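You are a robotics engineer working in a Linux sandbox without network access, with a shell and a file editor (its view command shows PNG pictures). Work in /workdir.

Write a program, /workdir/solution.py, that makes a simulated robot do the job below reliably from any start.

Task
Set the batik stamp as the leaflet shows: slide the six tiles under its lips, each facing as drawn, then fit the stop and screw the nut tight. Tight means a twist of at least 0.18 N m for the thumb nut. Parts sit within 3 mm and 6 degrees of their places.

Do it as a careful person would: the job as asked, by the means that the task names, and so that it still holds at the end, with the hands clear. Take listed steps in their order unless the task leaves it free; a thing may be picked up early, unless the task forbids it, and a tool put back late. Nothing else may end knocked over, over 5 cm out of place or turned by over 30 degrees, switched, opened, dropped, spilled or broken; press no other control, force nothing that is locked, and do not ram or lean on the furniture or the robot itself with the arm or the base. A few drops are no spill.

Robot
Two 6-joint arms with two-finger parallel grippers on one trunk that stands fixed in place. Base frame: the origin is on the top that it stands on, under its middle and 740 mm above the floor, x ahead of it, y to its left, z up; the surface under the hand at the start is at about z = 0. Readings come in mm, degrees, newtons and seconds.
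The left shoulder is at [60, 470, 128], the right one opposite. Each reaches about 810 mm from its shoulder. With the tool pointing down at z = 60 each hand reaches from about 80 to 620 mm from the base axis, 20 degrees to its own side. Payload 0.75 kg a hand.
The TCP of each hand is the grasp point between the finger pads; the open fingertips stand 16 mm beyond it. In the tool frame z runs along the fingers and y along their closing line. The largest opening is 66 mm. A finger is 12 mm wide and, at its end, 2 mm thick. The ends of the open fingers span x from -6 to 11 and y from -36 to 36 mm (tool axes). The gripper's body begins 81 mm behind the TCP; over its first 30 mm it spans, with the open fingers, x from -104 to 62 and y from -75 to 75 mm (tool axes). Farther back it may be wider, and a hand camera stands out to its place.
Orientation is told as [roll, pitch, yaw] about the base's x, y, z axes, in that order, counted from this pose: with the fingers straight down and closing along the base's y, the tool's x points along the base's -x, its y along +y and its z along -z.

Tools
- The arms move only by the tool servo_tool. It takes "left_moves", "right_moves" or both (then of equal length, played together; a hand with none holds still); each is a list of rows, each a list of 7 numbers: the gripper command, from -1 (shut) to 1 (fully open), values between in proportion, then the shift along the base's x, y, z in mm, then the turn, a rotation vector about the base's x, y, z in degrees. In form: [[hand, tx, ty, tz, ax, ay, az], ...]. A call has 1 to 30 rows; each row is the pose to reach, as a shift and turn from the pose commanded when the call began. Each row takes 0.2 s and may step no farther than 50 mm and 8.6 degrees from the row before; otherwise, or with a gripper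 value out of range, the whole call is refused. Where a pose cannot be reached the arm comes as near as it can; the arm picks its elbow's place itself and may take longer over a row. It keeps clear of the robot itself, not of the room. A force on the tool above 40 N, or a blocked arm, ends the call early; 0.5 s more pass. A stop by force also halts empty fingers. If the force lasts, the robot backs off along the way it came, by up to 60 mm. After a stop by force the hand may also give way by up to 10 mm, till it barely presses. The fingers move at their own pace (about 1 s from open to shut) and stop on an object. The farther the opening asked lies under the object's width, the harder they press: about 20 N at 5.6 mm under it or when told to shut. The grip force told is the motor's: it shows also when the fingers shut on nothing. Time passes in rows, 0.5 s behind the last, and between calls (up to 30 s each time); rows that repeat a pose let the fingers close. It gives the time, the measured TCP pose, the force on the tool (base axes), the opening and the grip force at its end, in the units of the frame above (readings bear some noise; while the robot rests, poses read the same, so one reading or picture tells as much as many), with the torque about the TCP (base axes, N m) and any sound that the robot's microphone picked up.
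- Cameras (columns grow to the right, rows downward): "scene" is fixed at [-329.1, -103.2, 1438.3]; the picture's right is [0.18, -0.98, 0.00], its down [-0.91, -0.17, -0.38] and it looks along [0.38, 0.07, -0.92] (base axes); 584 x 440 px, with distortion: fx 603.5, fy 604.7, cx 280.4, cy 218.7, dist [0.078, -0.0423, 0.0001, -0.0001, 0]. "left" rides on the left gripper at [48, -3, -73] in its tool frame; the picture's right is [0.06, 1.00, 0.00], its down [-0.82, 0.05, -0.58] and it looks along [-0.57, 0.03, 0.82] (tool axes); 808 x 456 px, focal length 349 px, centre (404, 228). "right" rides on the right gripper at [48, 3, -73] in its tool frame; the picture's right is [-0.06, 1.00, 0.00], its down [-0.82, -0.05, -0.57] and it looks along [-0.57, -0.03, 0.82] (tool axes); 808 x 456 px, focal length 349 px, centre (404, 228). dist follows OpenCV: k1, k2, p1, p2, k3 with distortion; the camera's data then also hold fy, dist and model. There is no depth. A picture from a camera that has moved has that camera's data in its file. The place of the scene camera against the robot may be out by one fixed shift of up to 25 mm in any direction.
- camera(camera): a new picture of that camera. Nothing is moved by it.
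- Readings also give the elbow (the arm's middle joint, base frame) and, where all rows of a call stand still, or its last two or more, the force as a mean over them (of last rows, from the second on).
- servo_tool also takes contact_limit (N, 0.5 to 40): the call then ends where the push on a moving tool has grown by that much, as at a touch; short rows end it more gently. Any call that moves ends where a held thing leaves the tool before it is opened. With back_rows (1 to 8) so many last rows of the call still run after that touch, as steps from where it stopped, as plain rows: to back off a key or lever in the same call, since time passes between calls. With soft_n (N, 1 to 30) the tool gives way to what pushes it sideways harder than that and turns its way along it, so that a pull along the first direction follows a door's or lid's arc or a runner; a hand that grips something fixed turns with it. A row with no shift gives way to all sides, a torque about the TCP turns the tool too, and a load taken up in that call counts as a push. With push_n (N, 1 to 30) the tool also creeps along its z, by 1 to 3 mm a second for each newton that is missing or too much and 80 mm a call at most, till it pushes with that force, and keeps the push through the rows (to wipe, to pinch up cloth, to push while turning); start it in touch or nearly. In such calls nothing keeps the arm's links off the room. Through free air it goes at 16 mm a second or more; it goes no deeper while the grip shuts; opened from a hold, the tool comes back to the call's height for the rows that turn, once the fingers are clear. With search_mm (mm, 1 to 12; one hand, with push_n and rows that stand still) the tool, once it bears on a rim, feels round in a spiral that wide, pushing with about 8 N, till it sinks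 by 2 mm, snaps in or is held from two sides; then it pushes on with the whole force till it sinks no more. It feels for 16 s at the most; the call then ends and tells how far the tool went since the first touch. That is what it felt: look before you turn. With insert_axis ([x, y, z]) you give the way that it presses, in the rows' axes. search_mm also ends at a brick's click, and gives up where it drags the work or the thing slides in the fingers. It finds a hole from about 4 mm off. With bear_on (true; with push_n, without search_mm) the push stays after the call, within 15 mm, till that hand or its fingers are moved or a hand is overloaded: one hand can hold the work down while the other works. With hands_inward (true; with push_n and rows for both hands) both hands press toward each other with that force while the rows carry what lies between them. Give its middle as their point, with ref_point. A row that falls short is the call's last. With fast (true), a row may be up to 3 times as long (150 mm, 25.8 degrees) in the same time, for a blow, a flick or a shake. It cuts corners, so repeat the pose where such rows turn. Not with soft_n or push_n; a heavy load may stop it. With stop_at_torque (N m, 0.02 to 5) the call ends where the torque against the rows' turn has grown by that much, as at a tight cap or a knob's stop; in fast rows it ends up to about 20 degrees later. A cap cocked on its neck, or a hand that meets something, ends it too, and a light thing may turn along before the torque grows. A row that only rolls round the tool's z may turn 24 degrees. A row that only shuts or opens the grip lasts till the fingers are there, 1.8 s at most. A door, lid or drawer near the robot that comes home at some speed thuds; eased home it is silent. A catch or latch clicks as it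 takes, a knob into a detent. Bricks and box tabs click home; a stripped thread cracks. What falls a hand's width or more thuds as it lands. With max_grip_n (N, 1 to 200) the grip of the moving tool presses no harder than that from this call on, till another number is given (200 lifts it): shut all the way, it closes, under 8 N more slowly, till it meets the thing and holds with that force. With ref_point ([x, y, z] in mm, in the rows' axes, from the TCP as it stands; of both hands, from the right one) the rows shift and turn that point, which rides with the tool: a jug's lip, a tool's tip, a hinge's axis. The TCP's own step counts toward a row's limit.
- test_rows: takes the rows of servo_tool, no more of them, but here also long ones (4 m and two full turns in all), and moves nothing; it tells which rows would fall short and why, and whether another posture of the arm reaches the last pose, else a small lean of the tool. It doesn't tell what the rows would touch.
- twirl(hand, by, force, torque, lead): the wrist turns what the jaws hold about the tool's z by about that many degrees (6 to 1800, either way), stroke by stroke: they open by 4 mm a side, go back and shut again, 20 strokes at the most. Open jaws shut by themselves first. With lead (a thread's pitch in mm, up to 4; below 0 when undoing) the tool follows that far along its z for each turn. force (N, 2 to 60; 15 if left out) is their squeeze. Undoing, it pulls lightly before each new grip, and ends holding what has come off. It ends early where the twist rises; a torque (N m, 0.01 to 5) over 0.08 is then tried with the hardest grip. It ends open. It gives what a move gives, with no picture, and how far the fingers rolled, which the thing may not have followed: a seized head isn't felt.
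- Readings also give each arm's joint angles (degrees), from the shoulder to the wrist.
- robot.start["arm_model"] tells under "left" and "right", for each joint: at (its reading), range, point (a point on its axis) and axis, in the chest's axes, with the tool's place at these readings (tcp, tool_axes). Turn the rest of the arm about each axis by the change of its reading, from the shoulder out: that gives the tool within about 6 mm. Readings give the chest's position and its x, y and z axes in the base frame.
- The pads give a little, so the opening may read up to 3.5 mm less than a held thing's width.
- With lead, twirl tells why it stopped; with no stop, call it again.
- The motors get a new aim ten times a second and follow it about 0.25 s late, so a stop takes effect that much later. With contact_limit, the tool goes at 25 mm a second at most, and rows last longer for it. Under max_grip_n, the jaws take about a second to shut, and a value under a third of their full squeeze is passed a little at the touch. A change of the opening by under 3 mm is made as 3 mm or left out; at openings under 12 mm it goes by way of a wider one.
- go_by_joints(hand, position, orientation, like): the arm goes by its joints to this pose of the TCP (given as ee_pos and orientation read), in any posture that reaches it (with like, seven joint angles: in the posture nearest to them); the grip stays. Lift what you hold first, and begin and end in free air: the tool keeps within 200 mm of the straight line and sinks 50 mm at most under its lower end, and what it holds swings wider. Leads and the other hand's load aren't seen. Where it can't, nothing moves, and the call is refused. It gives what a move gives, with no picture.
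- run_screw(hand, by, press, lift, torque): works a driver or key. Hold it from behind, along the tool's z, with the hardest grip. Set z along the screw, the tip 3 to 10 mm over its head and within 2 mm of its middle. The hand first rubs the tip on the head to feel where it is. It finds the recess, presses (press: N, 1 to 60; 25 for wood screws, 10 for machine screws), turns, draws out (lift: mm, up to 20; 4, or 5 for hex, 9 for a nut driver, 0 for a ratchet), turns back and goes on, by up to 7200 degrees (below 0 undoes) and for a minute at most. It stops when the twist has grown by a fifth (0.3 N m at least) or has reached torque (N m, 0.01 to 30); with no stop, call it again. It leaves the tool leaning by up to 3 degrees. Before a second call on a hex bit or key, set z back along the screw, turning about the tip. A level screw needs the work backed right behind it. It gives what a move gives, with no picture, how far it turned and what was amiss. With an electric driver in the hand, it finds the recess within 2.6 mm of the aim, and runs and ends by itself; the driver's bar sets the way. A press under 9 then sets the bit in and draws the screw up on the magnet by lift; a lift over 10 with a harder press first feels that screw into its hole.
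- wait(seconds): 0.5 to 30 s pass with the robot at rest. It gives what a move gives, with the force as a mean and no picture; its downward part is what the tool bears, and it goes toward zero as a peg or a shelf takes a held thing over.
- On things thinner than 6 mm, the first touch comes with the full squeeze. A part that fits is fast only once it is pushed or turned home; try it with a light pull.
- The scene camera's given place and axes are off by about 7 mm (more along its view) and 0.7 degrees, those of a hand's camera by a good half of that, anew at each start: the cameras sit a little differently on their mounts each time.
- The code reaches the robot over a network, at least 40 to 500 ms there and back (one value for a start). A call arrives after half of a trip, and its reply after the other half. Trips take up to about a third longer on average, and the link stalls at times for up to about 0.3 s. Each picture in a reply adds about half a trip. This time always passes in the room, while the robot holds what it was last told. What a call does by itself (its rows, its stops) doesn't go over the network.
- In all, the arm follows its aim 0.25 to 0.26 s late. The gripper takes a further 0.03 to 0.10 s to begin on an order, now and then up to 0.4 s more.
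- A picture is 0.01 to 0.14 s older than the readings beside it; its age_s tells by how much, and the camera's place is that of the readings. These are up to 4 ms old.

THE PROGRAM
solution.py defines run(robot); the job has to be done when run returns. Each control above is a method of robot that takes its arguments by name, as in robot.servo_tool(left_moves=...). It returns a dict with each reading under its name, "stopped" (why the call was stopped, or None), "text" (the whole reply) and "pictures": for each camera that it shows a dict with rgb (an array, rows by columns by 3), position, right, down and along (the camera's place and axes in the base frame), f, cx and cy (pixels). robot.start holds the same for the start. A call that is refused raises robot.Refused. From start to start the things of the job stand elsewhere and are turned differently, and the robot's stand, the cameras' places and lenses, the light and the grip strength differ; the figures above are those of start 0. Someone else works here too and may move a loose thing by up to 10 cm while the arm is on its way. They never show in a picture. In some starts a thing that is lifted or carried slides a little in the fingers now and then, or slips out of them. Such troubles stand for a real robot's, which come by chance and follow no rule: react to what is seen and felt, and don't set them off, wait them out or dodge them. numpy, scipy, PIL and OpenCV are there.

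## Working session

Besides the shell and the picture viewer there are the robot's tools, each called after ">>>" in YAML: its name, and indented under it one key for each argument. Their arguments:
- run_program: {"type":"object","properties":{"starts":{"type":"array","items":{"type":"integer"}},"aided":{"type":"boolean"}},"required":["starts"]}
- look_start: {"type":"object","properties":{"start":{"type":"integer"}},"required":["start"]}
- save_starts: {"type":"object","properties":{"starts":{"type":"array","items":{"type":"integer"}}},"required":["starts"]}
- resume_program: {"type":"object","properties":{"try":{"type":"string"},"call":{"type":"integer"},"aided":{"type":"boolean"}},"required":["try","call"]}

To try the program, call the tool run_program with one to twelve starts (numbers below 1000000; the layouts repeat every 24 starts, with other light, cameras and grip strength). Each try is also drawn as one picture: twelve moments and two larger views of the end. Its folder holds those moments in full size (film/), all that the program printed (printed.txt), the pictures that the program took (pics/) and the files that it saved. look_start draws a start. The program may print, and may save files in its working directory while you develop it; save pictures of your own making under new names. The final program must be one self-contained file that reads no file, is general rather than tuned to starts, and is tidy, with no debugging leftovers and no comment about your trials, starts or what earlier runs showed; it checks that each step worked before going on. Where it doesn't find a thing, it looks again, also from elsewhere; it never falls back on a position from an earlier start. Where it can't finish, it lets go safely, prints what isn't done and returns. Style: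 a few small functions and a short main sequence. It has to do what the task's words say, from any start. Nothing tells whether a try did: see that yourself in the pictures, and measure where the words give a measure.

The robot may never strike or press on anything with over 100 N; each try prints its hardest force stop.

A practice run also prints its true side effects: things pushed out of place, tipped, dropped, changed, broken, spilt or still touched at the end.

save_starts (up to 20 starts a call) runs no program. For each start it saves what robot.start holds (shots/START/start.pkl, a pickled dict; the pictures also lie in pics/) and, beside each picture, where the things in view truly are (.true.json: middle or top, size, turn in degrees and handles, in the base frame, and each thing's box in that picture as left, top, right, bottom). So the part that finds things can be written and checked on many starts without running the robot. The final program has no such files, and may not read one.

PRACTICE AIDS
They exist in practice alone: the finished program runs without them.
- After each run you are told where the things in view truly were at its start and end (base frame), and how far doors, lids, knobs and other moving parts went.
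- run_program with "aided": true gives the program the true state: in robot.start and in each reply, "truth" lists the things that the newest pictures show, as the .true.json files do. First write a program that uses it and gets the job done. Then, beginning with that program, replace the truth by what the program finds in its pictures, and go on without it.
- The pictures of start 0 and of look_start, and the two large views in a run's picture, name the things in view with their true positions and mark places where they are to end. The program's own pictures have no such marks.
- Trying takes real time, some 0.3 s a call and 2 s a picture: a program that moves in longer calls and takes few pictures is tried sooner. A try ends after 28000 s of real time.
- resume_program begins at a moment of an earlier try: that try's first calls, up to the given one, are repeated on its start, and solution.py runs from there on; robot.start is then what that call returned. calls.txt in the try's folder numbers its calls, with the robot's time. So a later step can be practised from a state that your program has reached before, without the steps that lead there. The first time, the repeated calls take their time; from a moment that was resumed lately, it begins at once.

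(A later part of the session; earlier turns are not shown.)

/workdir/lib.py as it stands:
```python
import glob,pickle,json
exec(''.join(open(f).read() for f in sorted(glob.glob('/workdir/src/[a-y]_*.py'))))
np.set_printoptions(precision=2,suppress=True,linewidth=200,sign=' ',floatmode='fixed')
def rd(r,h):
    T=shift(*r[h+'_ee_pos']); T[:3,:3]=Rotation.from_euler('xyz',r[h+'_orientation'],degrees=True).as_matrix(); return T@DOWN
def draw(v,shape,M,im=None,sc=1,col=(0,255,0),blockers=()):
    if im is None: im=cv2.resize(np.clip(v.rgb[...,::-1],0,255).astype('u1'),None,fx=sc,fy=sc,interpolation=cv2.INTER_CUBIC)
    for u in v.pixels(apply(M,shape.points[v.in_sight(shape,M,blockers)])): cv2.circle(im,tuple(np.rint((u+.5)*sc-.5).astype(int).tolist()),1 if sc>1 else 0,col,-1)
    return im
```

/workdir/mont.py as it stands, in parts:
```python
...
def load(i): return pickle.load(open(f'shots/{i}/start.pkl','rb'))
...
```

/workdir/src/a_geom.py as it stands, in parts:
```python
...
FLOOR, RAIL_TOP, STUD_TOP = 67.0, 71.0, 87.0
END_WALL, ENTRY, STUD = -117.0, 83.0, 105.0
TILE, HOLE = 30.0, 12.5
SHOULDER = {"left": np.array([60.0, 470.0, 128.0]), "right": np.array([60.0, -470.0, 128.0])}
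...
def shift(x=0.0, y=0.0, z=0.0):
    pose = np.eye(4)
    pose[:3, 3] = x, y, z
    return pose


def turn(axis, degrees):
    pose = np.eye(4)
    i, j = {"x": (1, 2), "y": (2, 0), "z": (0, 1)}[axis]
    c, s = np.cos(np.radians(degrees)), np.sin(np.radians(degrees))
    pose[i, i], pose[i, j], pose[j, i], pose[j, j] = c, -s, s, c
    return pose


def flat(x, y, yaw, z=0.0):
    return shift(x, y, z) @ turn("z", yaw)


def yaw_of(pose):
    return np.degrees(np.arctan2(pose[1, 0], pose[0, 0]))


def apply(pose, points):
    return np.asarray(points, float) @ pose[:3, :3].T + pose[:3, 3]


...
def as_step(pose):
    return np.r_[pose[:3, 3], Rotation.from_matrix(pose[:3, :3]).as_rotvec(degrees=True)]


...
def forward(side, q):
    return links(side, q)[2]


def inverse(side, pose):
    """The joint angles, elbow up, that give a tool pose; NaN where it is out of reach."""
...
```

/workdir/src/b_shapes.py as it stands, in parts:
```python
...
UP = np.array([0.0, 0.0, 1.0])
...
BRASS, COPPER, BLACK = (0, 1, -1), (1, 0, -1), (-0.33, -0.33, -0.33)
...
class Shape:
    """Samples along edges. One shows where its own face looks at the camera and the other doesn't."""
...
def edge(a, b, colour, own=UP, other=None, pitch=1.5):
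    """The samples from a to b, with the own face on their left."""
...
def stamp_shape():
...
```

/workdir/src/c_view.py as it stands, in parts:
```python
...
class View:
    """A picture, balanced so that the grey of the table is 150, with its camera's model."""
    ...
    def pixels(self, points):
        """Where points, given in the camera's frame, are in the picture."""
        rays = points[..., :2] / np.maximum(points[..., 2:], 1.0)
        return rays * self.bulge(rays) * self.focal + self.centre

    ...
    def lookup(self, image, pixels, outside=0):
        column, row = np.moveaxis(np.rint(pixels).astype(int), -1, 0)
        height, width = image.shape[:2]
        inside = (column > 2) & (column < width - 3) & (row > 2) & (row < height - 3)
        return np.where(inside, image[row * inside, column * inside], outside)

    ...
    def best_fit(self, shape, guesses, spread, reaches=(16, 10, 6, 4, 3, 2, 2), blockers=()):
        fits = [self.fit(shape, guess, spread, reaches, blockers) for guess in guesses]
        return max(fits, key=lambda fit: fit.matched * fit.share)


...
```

```bash
cd /workdir
python - <<'E'
import re
s=open('src/a_geom.py').read()
s=s.replace('''END_WALL, ENTRY, STUD = -117.0, 83.0, 105.0
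TILE, HOLE = 30.0, 12.5''','''END_WALL, ENTRY, STUD = -117.0, 83.0, 105.0
TILE, HOLE = 30.0, 12.0''')
open('src/a_geom.py','w').write(s)
s=open('src/b_shapes.py').read()
s+='''

def finger_shape():
    """The ends of the fully open fingers, in the tool's frame."""
    rows = []
    for a, b in (((-1.6, 33, 16), (-6.9, 33.5, -10)), ((8.4, 33, 16), (-1.6, 33, 16)), ((11.1, 43.7, 0), (8.4, 34, 16))):
        rows += edge(a, b, BLACK, -UP) + edge(np.multiply(b, (1, -1, 1)), np.multiply(a, (1, -1, 1)), BLACK, -UP)
    return Shape(rows, black=True)
'''
open('src/b_shapes.py','w').write(s)
E
cat > t3.py <<'E'
from lib import *
import time
L=pickle.load(open('layouts.pkl','rb'))
def locate(view, probes, mask, cell=5):
    """The standing pose at which weighted probes (x, y, z, weight) best cover a picture's mask."""
    rim = 50
    grid = np.moveaxis(np.mgrid[-550:900:cell, -700:700:cell], 0, -1)
    mask = cv2.GaussianBlur(mask.astype(np.float32), (0, 0), 1.0)
    maps = {z: view.lookup(mask, view.pixels(apply(inv(view.pose), np.dstack([grid, np.full(grid.shape[:2], z)])))) for z in set(probes[:, 2])}
    best = (-np.inf, None)
    for yaw in range(0, 360, 2):
        cells = np.rint(apply(turn("z", yaw), probes[:, :3])[:, :2] / cell).astype(int)
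        score = sum(w * maps[z][rim + i:i - rim, rim + j:j - rim] for (i, j), (z, w) in zip(cells, probes[:, 2:].tolist()))
        i, j = np.unravel_index(score.argmax(), score.shape)
        if score[i, j] > best[0]: best = score[i, j], flat(*grid[rim + i, rim + j], yaw)
    return best[1], best[0] / np.maximum(probes[:, 3], 0).sum()
SP=np.array([(x,y,70,1) for x in range(-120,121,20) for y in(-18,0,18)]+[(x,y,70,-1) for x in range(-120,121,20) for y in(-38,38)]+[(x,y,70,-2) for x in(-135,135) for y in(-18,0,18)],float)
def orange(v):
    r,g,b=np.moveaxis(v.rgb,-1,0); return (b<0.55*r)&(g>0.38*r)&(g<0.9*r)&(r>50)
SS=stamp_shape(); FS=finger_shape()
if __name__=='__main__':
  res={}
  for d in sorted(glob.glob('runs/00[78]_start*')):
    n=int(d.split('start')[1])%24; A=pickle.load(open(d+'/log.pkl','rb')); t=[x for x in L[n] if x[0]=='stamp'][0]
    v=View(A[2]['pic']); t0=time.time(); S,sc=locate(v,SP,orange(v)); o=f'{n:2d} {S[:2,3]-t[1:3]} {(yaw_of(S)-t[3]+90)%180-90:.0f} {sc:.2f} {time.time()-t0:.1f}s'
    for h in ('left','right'):
        best=None
        to=np.degrees(np.arctan2(*(S[:2,3]-SHOULDER[h][:2])[::-1]))
        a=min([a for a in A if a['h']==h],key=lambda a:abs(inverse(h,rd(a['r'],h))[0]-to)); v=View(a['pic'])
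        S2,sc=locate(v,SP,orange(v))
        fs=[v.best_fit(SS,[inv(v.pose)@S2@turn('z',y)@shift(x) for x in(-10,10)],(20,20,20,3,3,3),reaches=(10,6,4,3,2,2)) for y in(0,180)]
        k=int(abs((yaw_of(S2)-t[3]+180)%360-180)>90)
        o+=f' | {h[0]} {S2[:2,3]-t[1:3]} {sc:.2f} right {fs[k].matched} {fs[k].share:.2f} wrong {fs[1-k].matched} {fs[1-k].share:.2f}'
    print(o)
E
python t3.py
```

```text
 0 [-20.00   5.00] 0 0.99 0.2s | l [ -5.00 -10.00] 0.99 right 429 0.97 wrong 310 0.70 | r [ 20.00  20.00] 0.87 right 434 0.95 wrong 314 0.69
 1 [ 5.00  0.00] -0 0.99 0.2s | l [-20.00  55.00] 0.87 right 401 0.88 wrong 302 0.69 | r [ -10.00 -100.00] 0.54 right 171 0.58 wrong 149 0.50
 2 [  5.00  10.00] 0 0.97 0.2s | l [ 10.00  20.00] 0.84 right 339 0.89 wrong 244 0.68 | r [-15.00  40.00] 0.85 right 353 0.77 wrong 306 0.67
 4 [15.00 -5.00] 0 0.99 0.2s | l [ 20.00 -65.00] 0.90 right 433 0.95 wrong 316 0.69 | r [-15.00   0.00] 0.92 right 445 0.97 wrong 328 0.72
 5 [ -5.00 -10.00] -0 0.93 0.2s | l [-20.00  15.00] 0.98 right 367 0.80 wrong 308 0.67 | r [-25.00  15.00] 1.00 right 441 0.96 wrong 313 0.68
 6 [  5.00  20.00] -0 0.94 0.2s | l [ 15.00  15.00] 0.73 right 239 0.80 wrong 201 0.62 | r [  5.00  20.00] 0.94 right 423 0.99 wrong 278 0.66
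 7 [ -5.00 -25.00] 2 0.58 0.2s | l [-30.00 -15.00] 1.00 right 433 0.95 wrong 326 0.71 | r [ 10.00  45.00] 0.81 right 398 0.94 wrong 284 0.66
 8 [  5.00  25.00] -0 0.99 0.2s | l [ 15.00  40.00] 0.78 right 308 0.86 wrong 244 0.70 | r [ 10.00  10.00] 0.90 right 422 0.97 wrong 306 0.69
 9 [  5.00 -10.00] 0 0.97 0.2s | l [-15.00  -5.00] 0.98 right 400 0.87 wrong 326 0.71 | r [ 5.00 -5.00] 0.85 right 326 0.98 wrong 229 0.67
10 [-25.00  10.00] -0 0.97 0.2s | l [ 5.00  0.00] 0.99 right 367 0.80 wrong 310 0.68 | r [ 10.00   0.00] 0.90 right 349 0.95 wrong 224 0.63
11 [ 0.00  0.00] 2 0.98 0.2s | l [-10.00  -5.00] 0.90 right 339 0.95 wrong 261 0.72 | r [  0.00  15.00] 0.88 right 402 0.99 wrong 293 0.72
 3 [-5.00 -5.00] -2 0.97 0.2s | l [ 10.00   0.00] 0.96 right 405 0.97 wrong 284 0.69 | r [ 15.00  10.00] 0.86 right 414 0.90 wrong 302 0.66
12 [-15.00   0.00] -0 0.97 0.2s | l [-15.00 -15.00] 0.99 right 450 0.98 wrong 333 0.73 | r [-25.00 -25.00] 0.97 right 441 0.96 wrong 315 0.69
13 [ 10.00  10.00] 0 1.00 0.2s | l [ 15.00  30.00] 0.92 right 380 0.83 wrong 297 0.66 | r [-10.00  30.00] 0.54 right 214 0.98 wrong 156 0.65
14 [-25.00   5.00] 0 0.97 0.2s | l [-35.00   0.00] 1.00 right 421 0.92 wrong 331 0.72 | r [-30.00 -10.00] 0.99 right 456 1.00 wrong 318 0.69
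15 [-10.00  30.00] 0 0.95 0.2s | l [ 30.00  25.00] 0.82 right 329 0.94 wrong 246 0.69 | r [-50.00  40.00] 0.86 right 436 0.95 wrong 326 0.71
16 [-15.00   5.00] 0 0.99 0.2s | l [-10.00 -20.00] 0.94 right 406 0.89 wrong 330 0.72 | r [  5.00 -10.00] 0.88 right 357 0.95 wrong 229 0.61
17 [-10.00  15.00] -0 0.93 0.2s | l [  5.00 -15.00] 0.93 right 360 0.97 wrong 277 0.74 | r [-5.00 -5.00] 1.00 right 431 0.94 wrong 312 0.68
18 [-5.00  5.00] 0 0.98 0.2s | l [-20.00  40.00] 0.89 right 381 0.95 wrong 223 0.61 | r [-15.00  10.00] 0.87 right 436 0.95 wrong 317 0.69
19 [-20.00  -5.00] -2 0.96 0.2s | l [-10.00  15.00] 0.95 right 402 0.94 wrong 287 0.69 | r [-10.00  -5.00] 0.93 right 437 0.95 wrong 315 0.69
20 [-15.00  25.00] 0 0.99 0.2s | l [ -5.00 -15.00] 1.00 right 376 0.89 wrong 292 0.70 | r [-15.00   5.00] 0.99 right 400 0.97 wrong 303 0.71
21 [ 10.00   0.00] -0 0.96 0.2s | l [ 0.00  0.00] 0.95 right 340 0.89 wrong 286 0.74 | r [  5.00  15.00] 0.91 right 377 0.96 wrong 298 0.76
22 [-10.00 -15.00] -2 0.96 0.2s | l [ 20.00  40.00] 0.84 right 332 0.86 wrong 235 0.62 | r [ 0.00 -5.00] 1.00 right 457 1.00 wrong 318 0.69
23 [-30.00  10.00] 0 0.98 0.2s | l [-5.00 65.00] 0.91 right 380 0.83 wrong 303 0.66 | r [ 10.00  15.00] 0.94 right 375 0.94 wrong 258 0.64
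```

```bash
cd /workdir; ls . src dev; cat > t4.py <<'E'
from t3 import *
# rectify the leaflet from a hand view whose pose comes from the stamp fit; draw the mast's axis
out=[];mast=[]
for st,h in((29,'right'),(37,'right'),(44,'right')):
    d=glob.glob(f'runs/00[78]_start{st}')[0]; n=st%24; A=pickle.load(open(d+'/log.pkl','rb'))
    t=[x for x in L[n] if x[0]=='stamp'][0]; S=flat(*t[1:]); lf=flat(*[x for x in L[n] if x[0]=='leaflet'][0][1:])
    a=A[8]; v=View(a['pic']); S2,_=locate(v,SP,orange(v))
    f=v.best_fit(SS,[inv(v.pose)@S2@turn('z',y)@shift(x) for x in(-10,10) for y in(0,180)],(20,20,20,3,3,3),reaches=(10,6,4,3,2,2))
    from scipy.optimize import least_squares
    T=rd(a['r'],h); m=inv(T)@v.pose; q=inverse(h,T); C=np.linalg.cholesky(inv(inv(f.info)+np.diag([.3]*3+[.1]*3)**2)).T
    x=least_squares(lambda x:np.r_[C@as_step(inv(f.pose)@inv(forward(h,q+x[:6])@shift(*x[6:])@m)@S),x/[2,2,2,2,2,3,4,4,4]],np.zeros(9)).x
    im=a['pic']['rgb'][...,::-1].copy(); cam=forward(h,q+x[:6])@shift(*x[6:])@m
    for z in range(0,400,25):
        for r in(0,-25,25): cv2.circle(im,tuple(np.rint(v.pixels(apply(inv(cam),(r,0,z)))).astype(int).tolist()),1,(0,255,0) if z%100 else(0,0,255),-1)
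    mast.append(im[:,150:700])
    a=A[4]; v=View(a['pic']); cam=forward(h,inverse(h,rd(a['r'],h))+x[:6])@shift(*x[6:])@m
    for a in (A[4],A[6]):
        v=View(a['pic']); cam=forward(h,inverse(h,rd(a['r'],h))+x[:6])@shift(*x[6:])@m
        u,w=np.meshgrid(np.arange(-230,230,.84),np.arange(285,-15,-.84)); P=np.stack([u,-96+w*96/265,w],-1)
        im=cv2.remap(a['pic']['rgb'][...,::-1].copy(),v.pixels(apply(inv(cam)@lf,P)).astype('f4'),None,cv2.INTER_LINEAR)
        for X in range(-200,201,50): cv2.putText(im,str(X),(int((X+230)/.84)-8,12),0,.35,(0,0,255)); cv2.line(im,(int((X+230)/.84),14),(int((X+230)/.84),400),(255,255,0))
        for Z in range(0,266,50): cv2.putText(im,str(Z),(0,int((285-Z)/.84)),0,.35,(0,0,255)); cv2.line(im,(20,int((285-Z)/.84)),(600,int((285-Z)/.84)),(255,255,0))
        out.append(im)
W=out[0].shape[1]
cv2.imwrite('v/a.png',np.vstack([np.hstack(out[0::2]),np.hstack(out[1::2]),np.hstack([m[:,:W] for m in mast])]))
E
python t4.py
```

```text
.:
build.py
cams.pkl
crop.py
dev
fobs.pkl
layouts.pkl
lib.py
mont.py
old
pics
runs
shots
show.py
solution.py
src
start0
t1.py
t2.py
t3.py
v

dev:
survey.py

src:
a_geom.py
b_shapes.py
c_view.py
```

View /workdir/v/a.png

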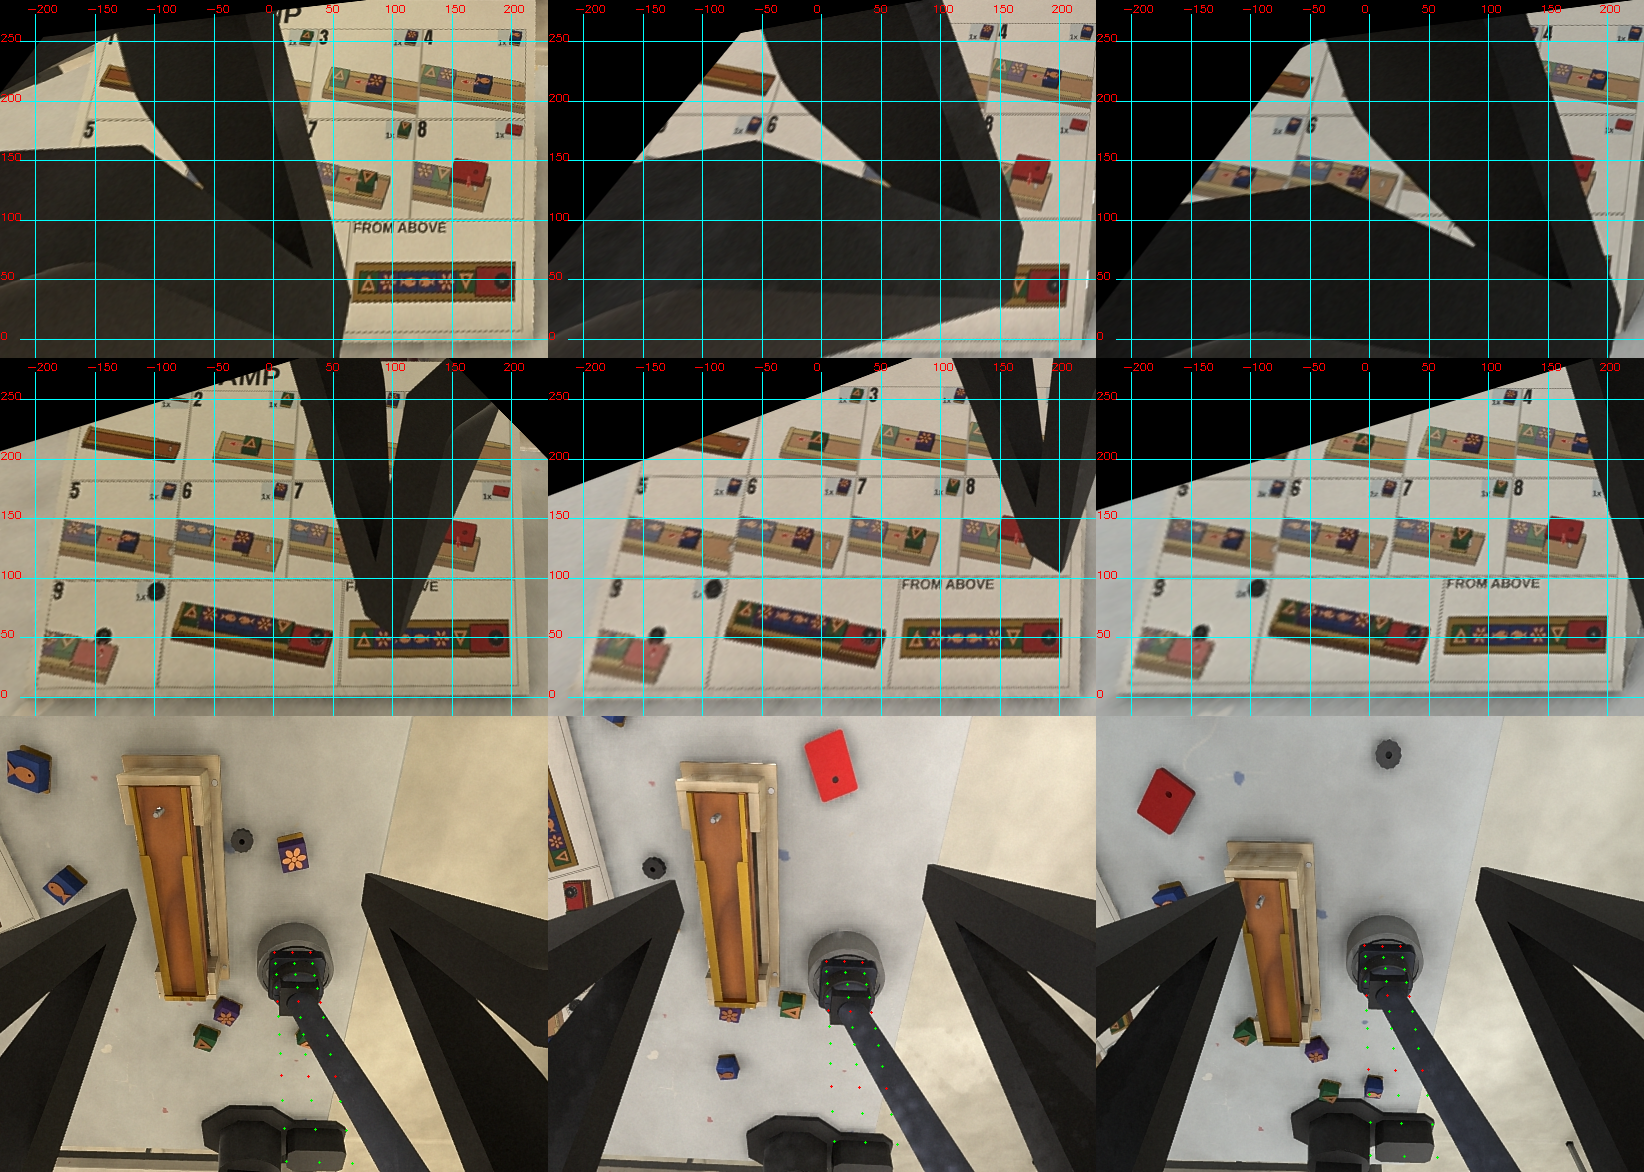

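```bash
cd /workdir; cat > t4.py <<'E'
from t3 import *
from scipy.optimize import least_squares
out=[];mast=[];acc=0;cnt=0
FOOT,LEAN=-96.5,np.radians(27)
for d in sorted(glob.glob('runs/00[78]_start*')):
  n=int(d.split('start')[1])%24; A=pickle.load(open(d+'/log.pkl','rb'))
  t=[x for x in L[n] if x[0]=='stamp'][0]; S=flat(*t[1:]); lf=flat(*[x for x in L[n] if x[0]=='leaflet'][0][1:])
  for h,k in(('left',7),('right',8)):
    a=A[k]; v=View(a['pic']); S2,_=locate(v,SP,orange(v))
    f=v.best_fit(SS,[inv(v.pose)@S2@turn('z',y)@shift(x) for x in(-10,10) for y in(0,180)],(20,20,20,3,3,3),reaches=(10,6,4,3,2,2))
    if f.share<.9 or f.matched<380: continue
    T=rd(a['r'],h); m=inv(T)@v.pose; q=inverse(h,T); C=np.linalg.cholesky(inv(inv(f.info)+np.diag([.3]*3+[.1]*3)**2)).T
    m=inv(v.best_fit(FS,[inv(m)@shift(x,y) for x in(-6,6) for y in(-6,6)],(8,8,8,.01,.01,.01),reaches=(24,16,10,6,4,3,2)).pose)
    x=least_squares(lambda x:np.r_[C@as_step(inv(f.pose)@inv(forward(h,q+x[:6])@m)@S),x/[2,2,2,2,2,3]],np.zeros(6)).x
    print(n,h,x,end=' | ')
    if n in(7,11,2,4) and h=='right':
        im=a['pic']['rgb'][...,::-1].copy(); cam=forward(h,q+x)@m
        for z in range(0,400,25):
            for r in(0,-25,25): cv2.circle(im,tuple(np.rint(v.pixels(apply(inv(cam),(r-.27*max(z-90,0),0,z)))).astype(int).tolist()),1,(0,255,0) if z%100 else(0,0,255),-1)
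        mast.append(im[:,200:700])
    for a in A:
        if a['h']!=h: continue
        v=View(a['pic']); cam=forward(h,inverse(h,rd(a['r'],h))+x)@m
        u,w=np.meshgrid(np.arange(-230,230,.5),np.arange(315,-15,-.5)); P=np.stack([u,FOOT+w*np.sin(LEAN),w*np.cos(LEAN)],-1)
        Q=apply(inv(cam)@lf,P); px=v.pixels(Q); ok=(v.lookup(v.covered,px,1)==0)&(Q[...,2]>50)&(norm(Q,axis=-1)<450)
        acc=acc+cv2.remap(v.rgb,px.astype('f4'),None,cv2.INTER_LINEAR)*ok[...,None]; cnt=cnt+ok
im=np.clip(acc/np.maximum(cnt,1)[...,None]*1.3,0,255).astype('u1')[...,::-1].copy()
for X in range(-200,201,50): cv2.putText(im,str(X),(int((X+230)/.5)-8,12),0,.4,(0,0,255)); cv2.line(im,(int((X+230)/.5),14),(int((X+230)/.5),700),(255,255,0))
for Z in range(0,301,50): cv2.putText(im,str(Z),(0,int((315-Z)/.5)),0,.4,(0,0,255)); cv2.line(im,(20,int((315-Z)/.5)),(1000,int((315-Z)/.5)),(255,255,0))
cv2.imwrite('v/a.png',np.hstack([im,np.pad(mast[0],((0,im.shape[0]-456),(0,0),(0,0)))]))
E
python t4.py
```

```text
0 left [ 1.01 -0.95  1.31  1.10  1.08  4.68] | 0 right [ 0.15 -1.38  1.63  2.68  0.41  1.48] | 1 right [ 1.03  0.84 -0.78 -2.15  0.03  4.38] | 4 left [ 1.95 -1.24  4.35 -2.39 -1.05  1.16] | 4 right [-0.56 -0.79  1.90 -0.12 -1.10  1.05] | 5 right [-1.05 -0.35  0.75 -2.00  0.90 -0.65] | 6 right [-0.65 -0.09  2.40  0.87 -1.06 -1.78] | 7 left [ 0.82 -0.23  0.96  3.50  1.08  2.24] | 7 right [-0.92 -0.92  1.15  0.69  4.35 -2.15] | 8 right [-0.43 -1.01  1.34  1.29  0.02 -1.21] | 11 right [ 0.94 -0.10  1.13 -1.36  0.06 -0.89] | 3 left [ 0.60 -1.06  1.03 -0.52 -0.70  2.60] | 3 right [ 0.15 -0.67  0.89  0.10  0.66 -2.79] | 12 left [ 0.64 -0.20  1.16  2.32  0.31  1.66] | 12 right [ 1.64  1.49 -1.83 -2.03 -1.13  3.71] | 13 right [-1.77 -0.19  1.58 -2.99  1.31 -2.69] | 14 left [-0.79  0.91 -1.09  3.90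  2.02  0.05] | 14 right [ 0.56  1.09 -0.91 -3.14  0.05  1.06] | 15 right [-1.28 -0.67 -0.92 -3.96  3.85  0.39] | 17 right [ 0.60  0.07 -0.65 -0.74  0.03  1.13] | 18 left [-1.54  0.48 -0.67  2.36 -1.03  0.80] | 18 right [ 0.00 -0.96 -0.77  0.61  2.19  3.01] | 19 left [-0.58 -0.23 -1.05  1.03  0.37 -1.04] | 19 right [ 0.43  1.00 -0.28 -2.53  0.93 -1.85] | 20 right [-0.10 -0.17  0.20 -0.93  0.10  0.01] | 22 right [ 0.02 -0.86  1.02 -0.64 -1.15 -0.57] | 
```

View /workdir/v/a.png

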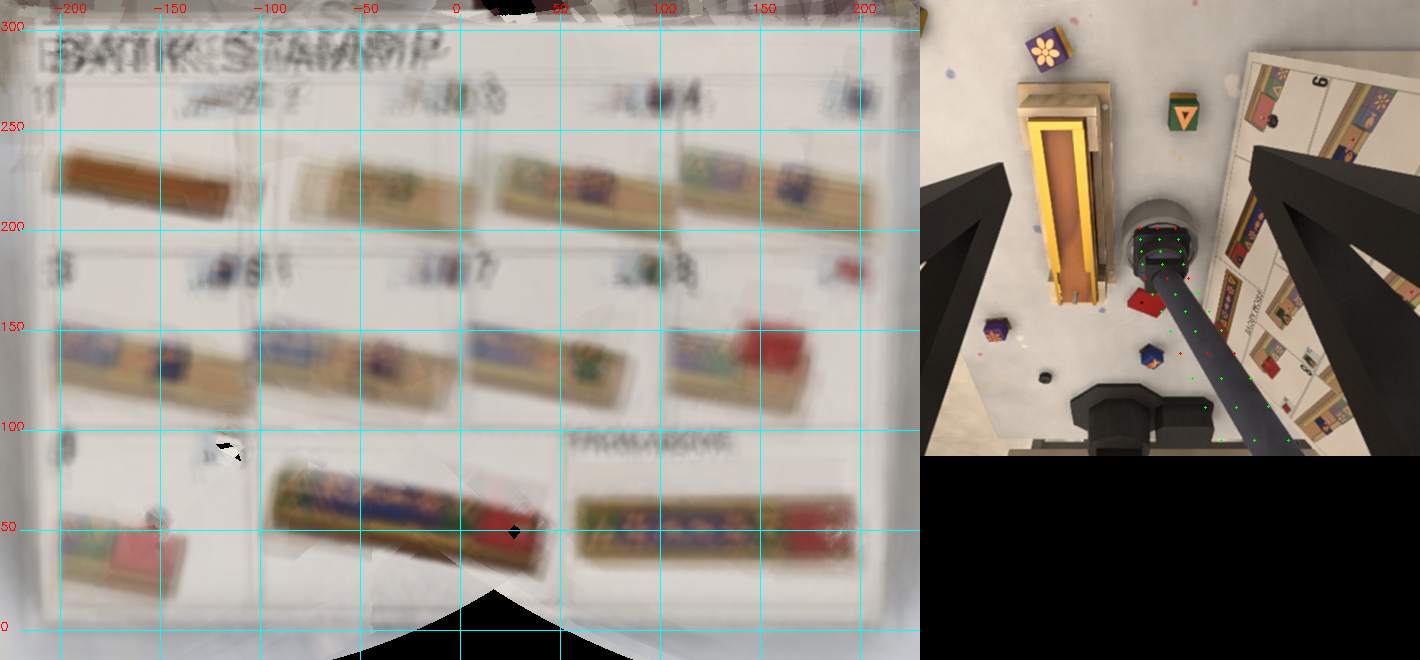

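```bash
cd /workdir
cat > t4.py <<'E'
from t3 import *
from scipy.optimize import least_squares
FACE=shift(y=-96.5)@turn('x',62.5)
rows=[(u,v,1) for v,spans in((220,((-195,-120),(-60,200))),(133,((-195,75),(110,165))),(50,((-195,-145),(-60,35),(65,195)))) for a,b in spans for u in np.linspace(a,b,(b-a)//18+1)]
rows+=[(u,v,-.65) for v in(12,92,168,252) for u in range(-190,200,20)]+[(u,v,-2) for u,v in((-118,50),(50,50),(195,133),(-100,220))]
rows=np.array(rows); LP=np.c_[apply(FACE,np.c_[rows[:,:2],0*rows[:,0]]),rows[:,2]]; print(LP[:,3].sum(),len(LP))
def printed(v): return (np.ptp(v.rgb,axis=2)>0.22*v.rgb.max(2))&(v.black==0)
strips=[]
for d in sorted(glob.glob('runs/00[78]_start*')):
  n=int(d.split('start')[1])%24; A=pickle.load(open(d+'/log.pkl','rb'))
  t=[x for x in L[n] if x[0]=='stamp'][0]; S=flat(*t[1:]); lf=flat(*[x for x in L[n] if x[0]=='leaflet'][0][1:])
  o=f'{n:2d}'
  for p in (A[2]['pic'],pickle.load(open(f'shots/{n}/start.pkl','rb'))['pictures']['scene']):
    v=View(p); S2,s1=locate(v,SP,orange(v)); F,sc=locate(v,LP,printed(v))
    e=as_step(inv(lf)@shift(*(S-S2)[:2,3])@F); o+=f' | {e[[0,1,5]]} {sc:.2f} {s1:.2f}'
  print(o)
  best=None
  for a in A:
    if a['h']=='scene': continue
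    v=View(a['pic']); c=apply(inv(v.pose)@lf@FACE,[(60,50,0),(130,50,0),(200,50,0)])
    if (v.lookup(v.covered,v.pixels(c),1)==0).all() and c[:,2].min()>50 and (best is None or norm(c[1])<best[0]): best=norm(c[1]),v,a
  if best:
    _,v,a=best; u,w=np.meshgrid(np.arange(20,240,.55),np.arange(95,5,-.55))
    im=cv2.remap(a['pic']['rgb'][...,::-1].copy(),v.pixels(apply(inv(v.pose)@lf@FACE,np.stack([u,w,0*u],-1))).astype('f4'),None,cv2.INTER_CUBIC); cv2.putText(im,str(n),(2,16),0,.6,(0,0,255),2); strips.append(im)
while len(strips)%4: strips.append(strips[0]*0)
cv2.imwrite('v/a.png',np.vstack([np.hstack(strips[k:k+4]) for k in range(0,len(strips),4)]))
E
python t4.py
```

```text
-3.000000000000007 141
 0 | [-3.30 -2.67 -2.00] 0.78 0.99 | [ 1.68 -3.19 -2.00] 0.75 0.99
 1 | [ 0.00  0.00  0.00] 0.85 0.99 | [10.17 -4.65 -2.00] 0.81 0.90
 2 | [ 4.41 -5.71 -0.00] 0.76 0.97 | [ 9.40 -5.36 -2.00] 0.58 0.99
 4 | [ 3.00 -2.00 -2.00] 0.63 0.99 | [ 3.00 -7.00 -2.00] 0.68 0.99
 5 | [ 0.21 -9.05 -1.00] 0.73 0.93 | [-4.77 -8.62 -1.00] 0.79 0.99
 6 | [ -2.81 -11.05   1.00] 0.78 0.94 | [ 2.10 -5.96  1.00] 0.54 0.99
 7 | [  0.37 -12.04  -1.00] 0.78 0.58 | [ 5.89 -2.31 -1.00] 0.76 0.98
 8 | [-1.13 -0.85  0.00] 0.78 0.99 | [ 3.82 -1.55  0.00] 0.78 0.99
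 9 | [ 1.34 -3.90 -1.00] 0.77 0.97 | [ 1.34 -3.90  1.00] 0.80 0.99
10 | [ 0.05 -6.08 -1.00] 0.73 0.97 | [-9.83 -4.52  3.00] 0.50 0.93
11 | [ 4.14 -7.93 -1.00] 0.78 0.98 | [-0.95 -3.02 -1.00] 0.57 0.83
 3 | [ 2.41 -5.85 -0.00] 0.76 0.97 | [ 2.41 -5.85 -2.00] 0.80 0.99
12 | [ 1.60 -2.73 -0.00] 0.77 0.97 | [-2.25 -8.66 -0.00] 0.71 0.96
13 | [ 1.02 -0.98 -1.00] 0.80 1.00 | [-3.89 -6.07  1.00] 0.72 0.99
14 | [ 13.77 -14.30  -3.00] 0.58 0.97 | [ 3.26 -4.84 -1.00] 0.77 0.98
15 | [-3.30 -6.49  1.00] 0.72 0.95 | [ 1.61 -7.44 -1.00] 0.80 0.99
16 | [  8.41 -11.46  -1.00] 0.79 0.99 | [  3.42 -11.19   1.00] 0.81 0.98
17 | [10.66 -4.74 -1.00] 0.75 0.93 | [ 0.12 -0.99  1.00] 0.80 0.97
18 | [ 5.45 -6.50 -1.00] 0.80 0.98 | [ 0.47 -6.06 -1.00] 0.80 0.98
19 | [  3.62 -11.83  -1.00] 0.79 0.96 | [-6.62 -7.36  1.00] 0.76 0.53
20 | [ 3.84 -3.21 -1.00] 0.77 0.99 | [-1.16 -2.94 -1.00] 0.79 0.98
21 | [ 7.49 -2.99 -2.00] 0.70 0.96 | [ 8.18 -7.94 -0.00] 0.73 0.95
22 | [ 2.31 -5.89 -1.00] 0.77 0.96 | [-2.68 -6.15 -1.00] 0.81 0.98
23 | [-5.50 -7.73 -1.00] 0.75 0.98 | [ 0.74 -4.41 -1.00] 0.74 0.86
```

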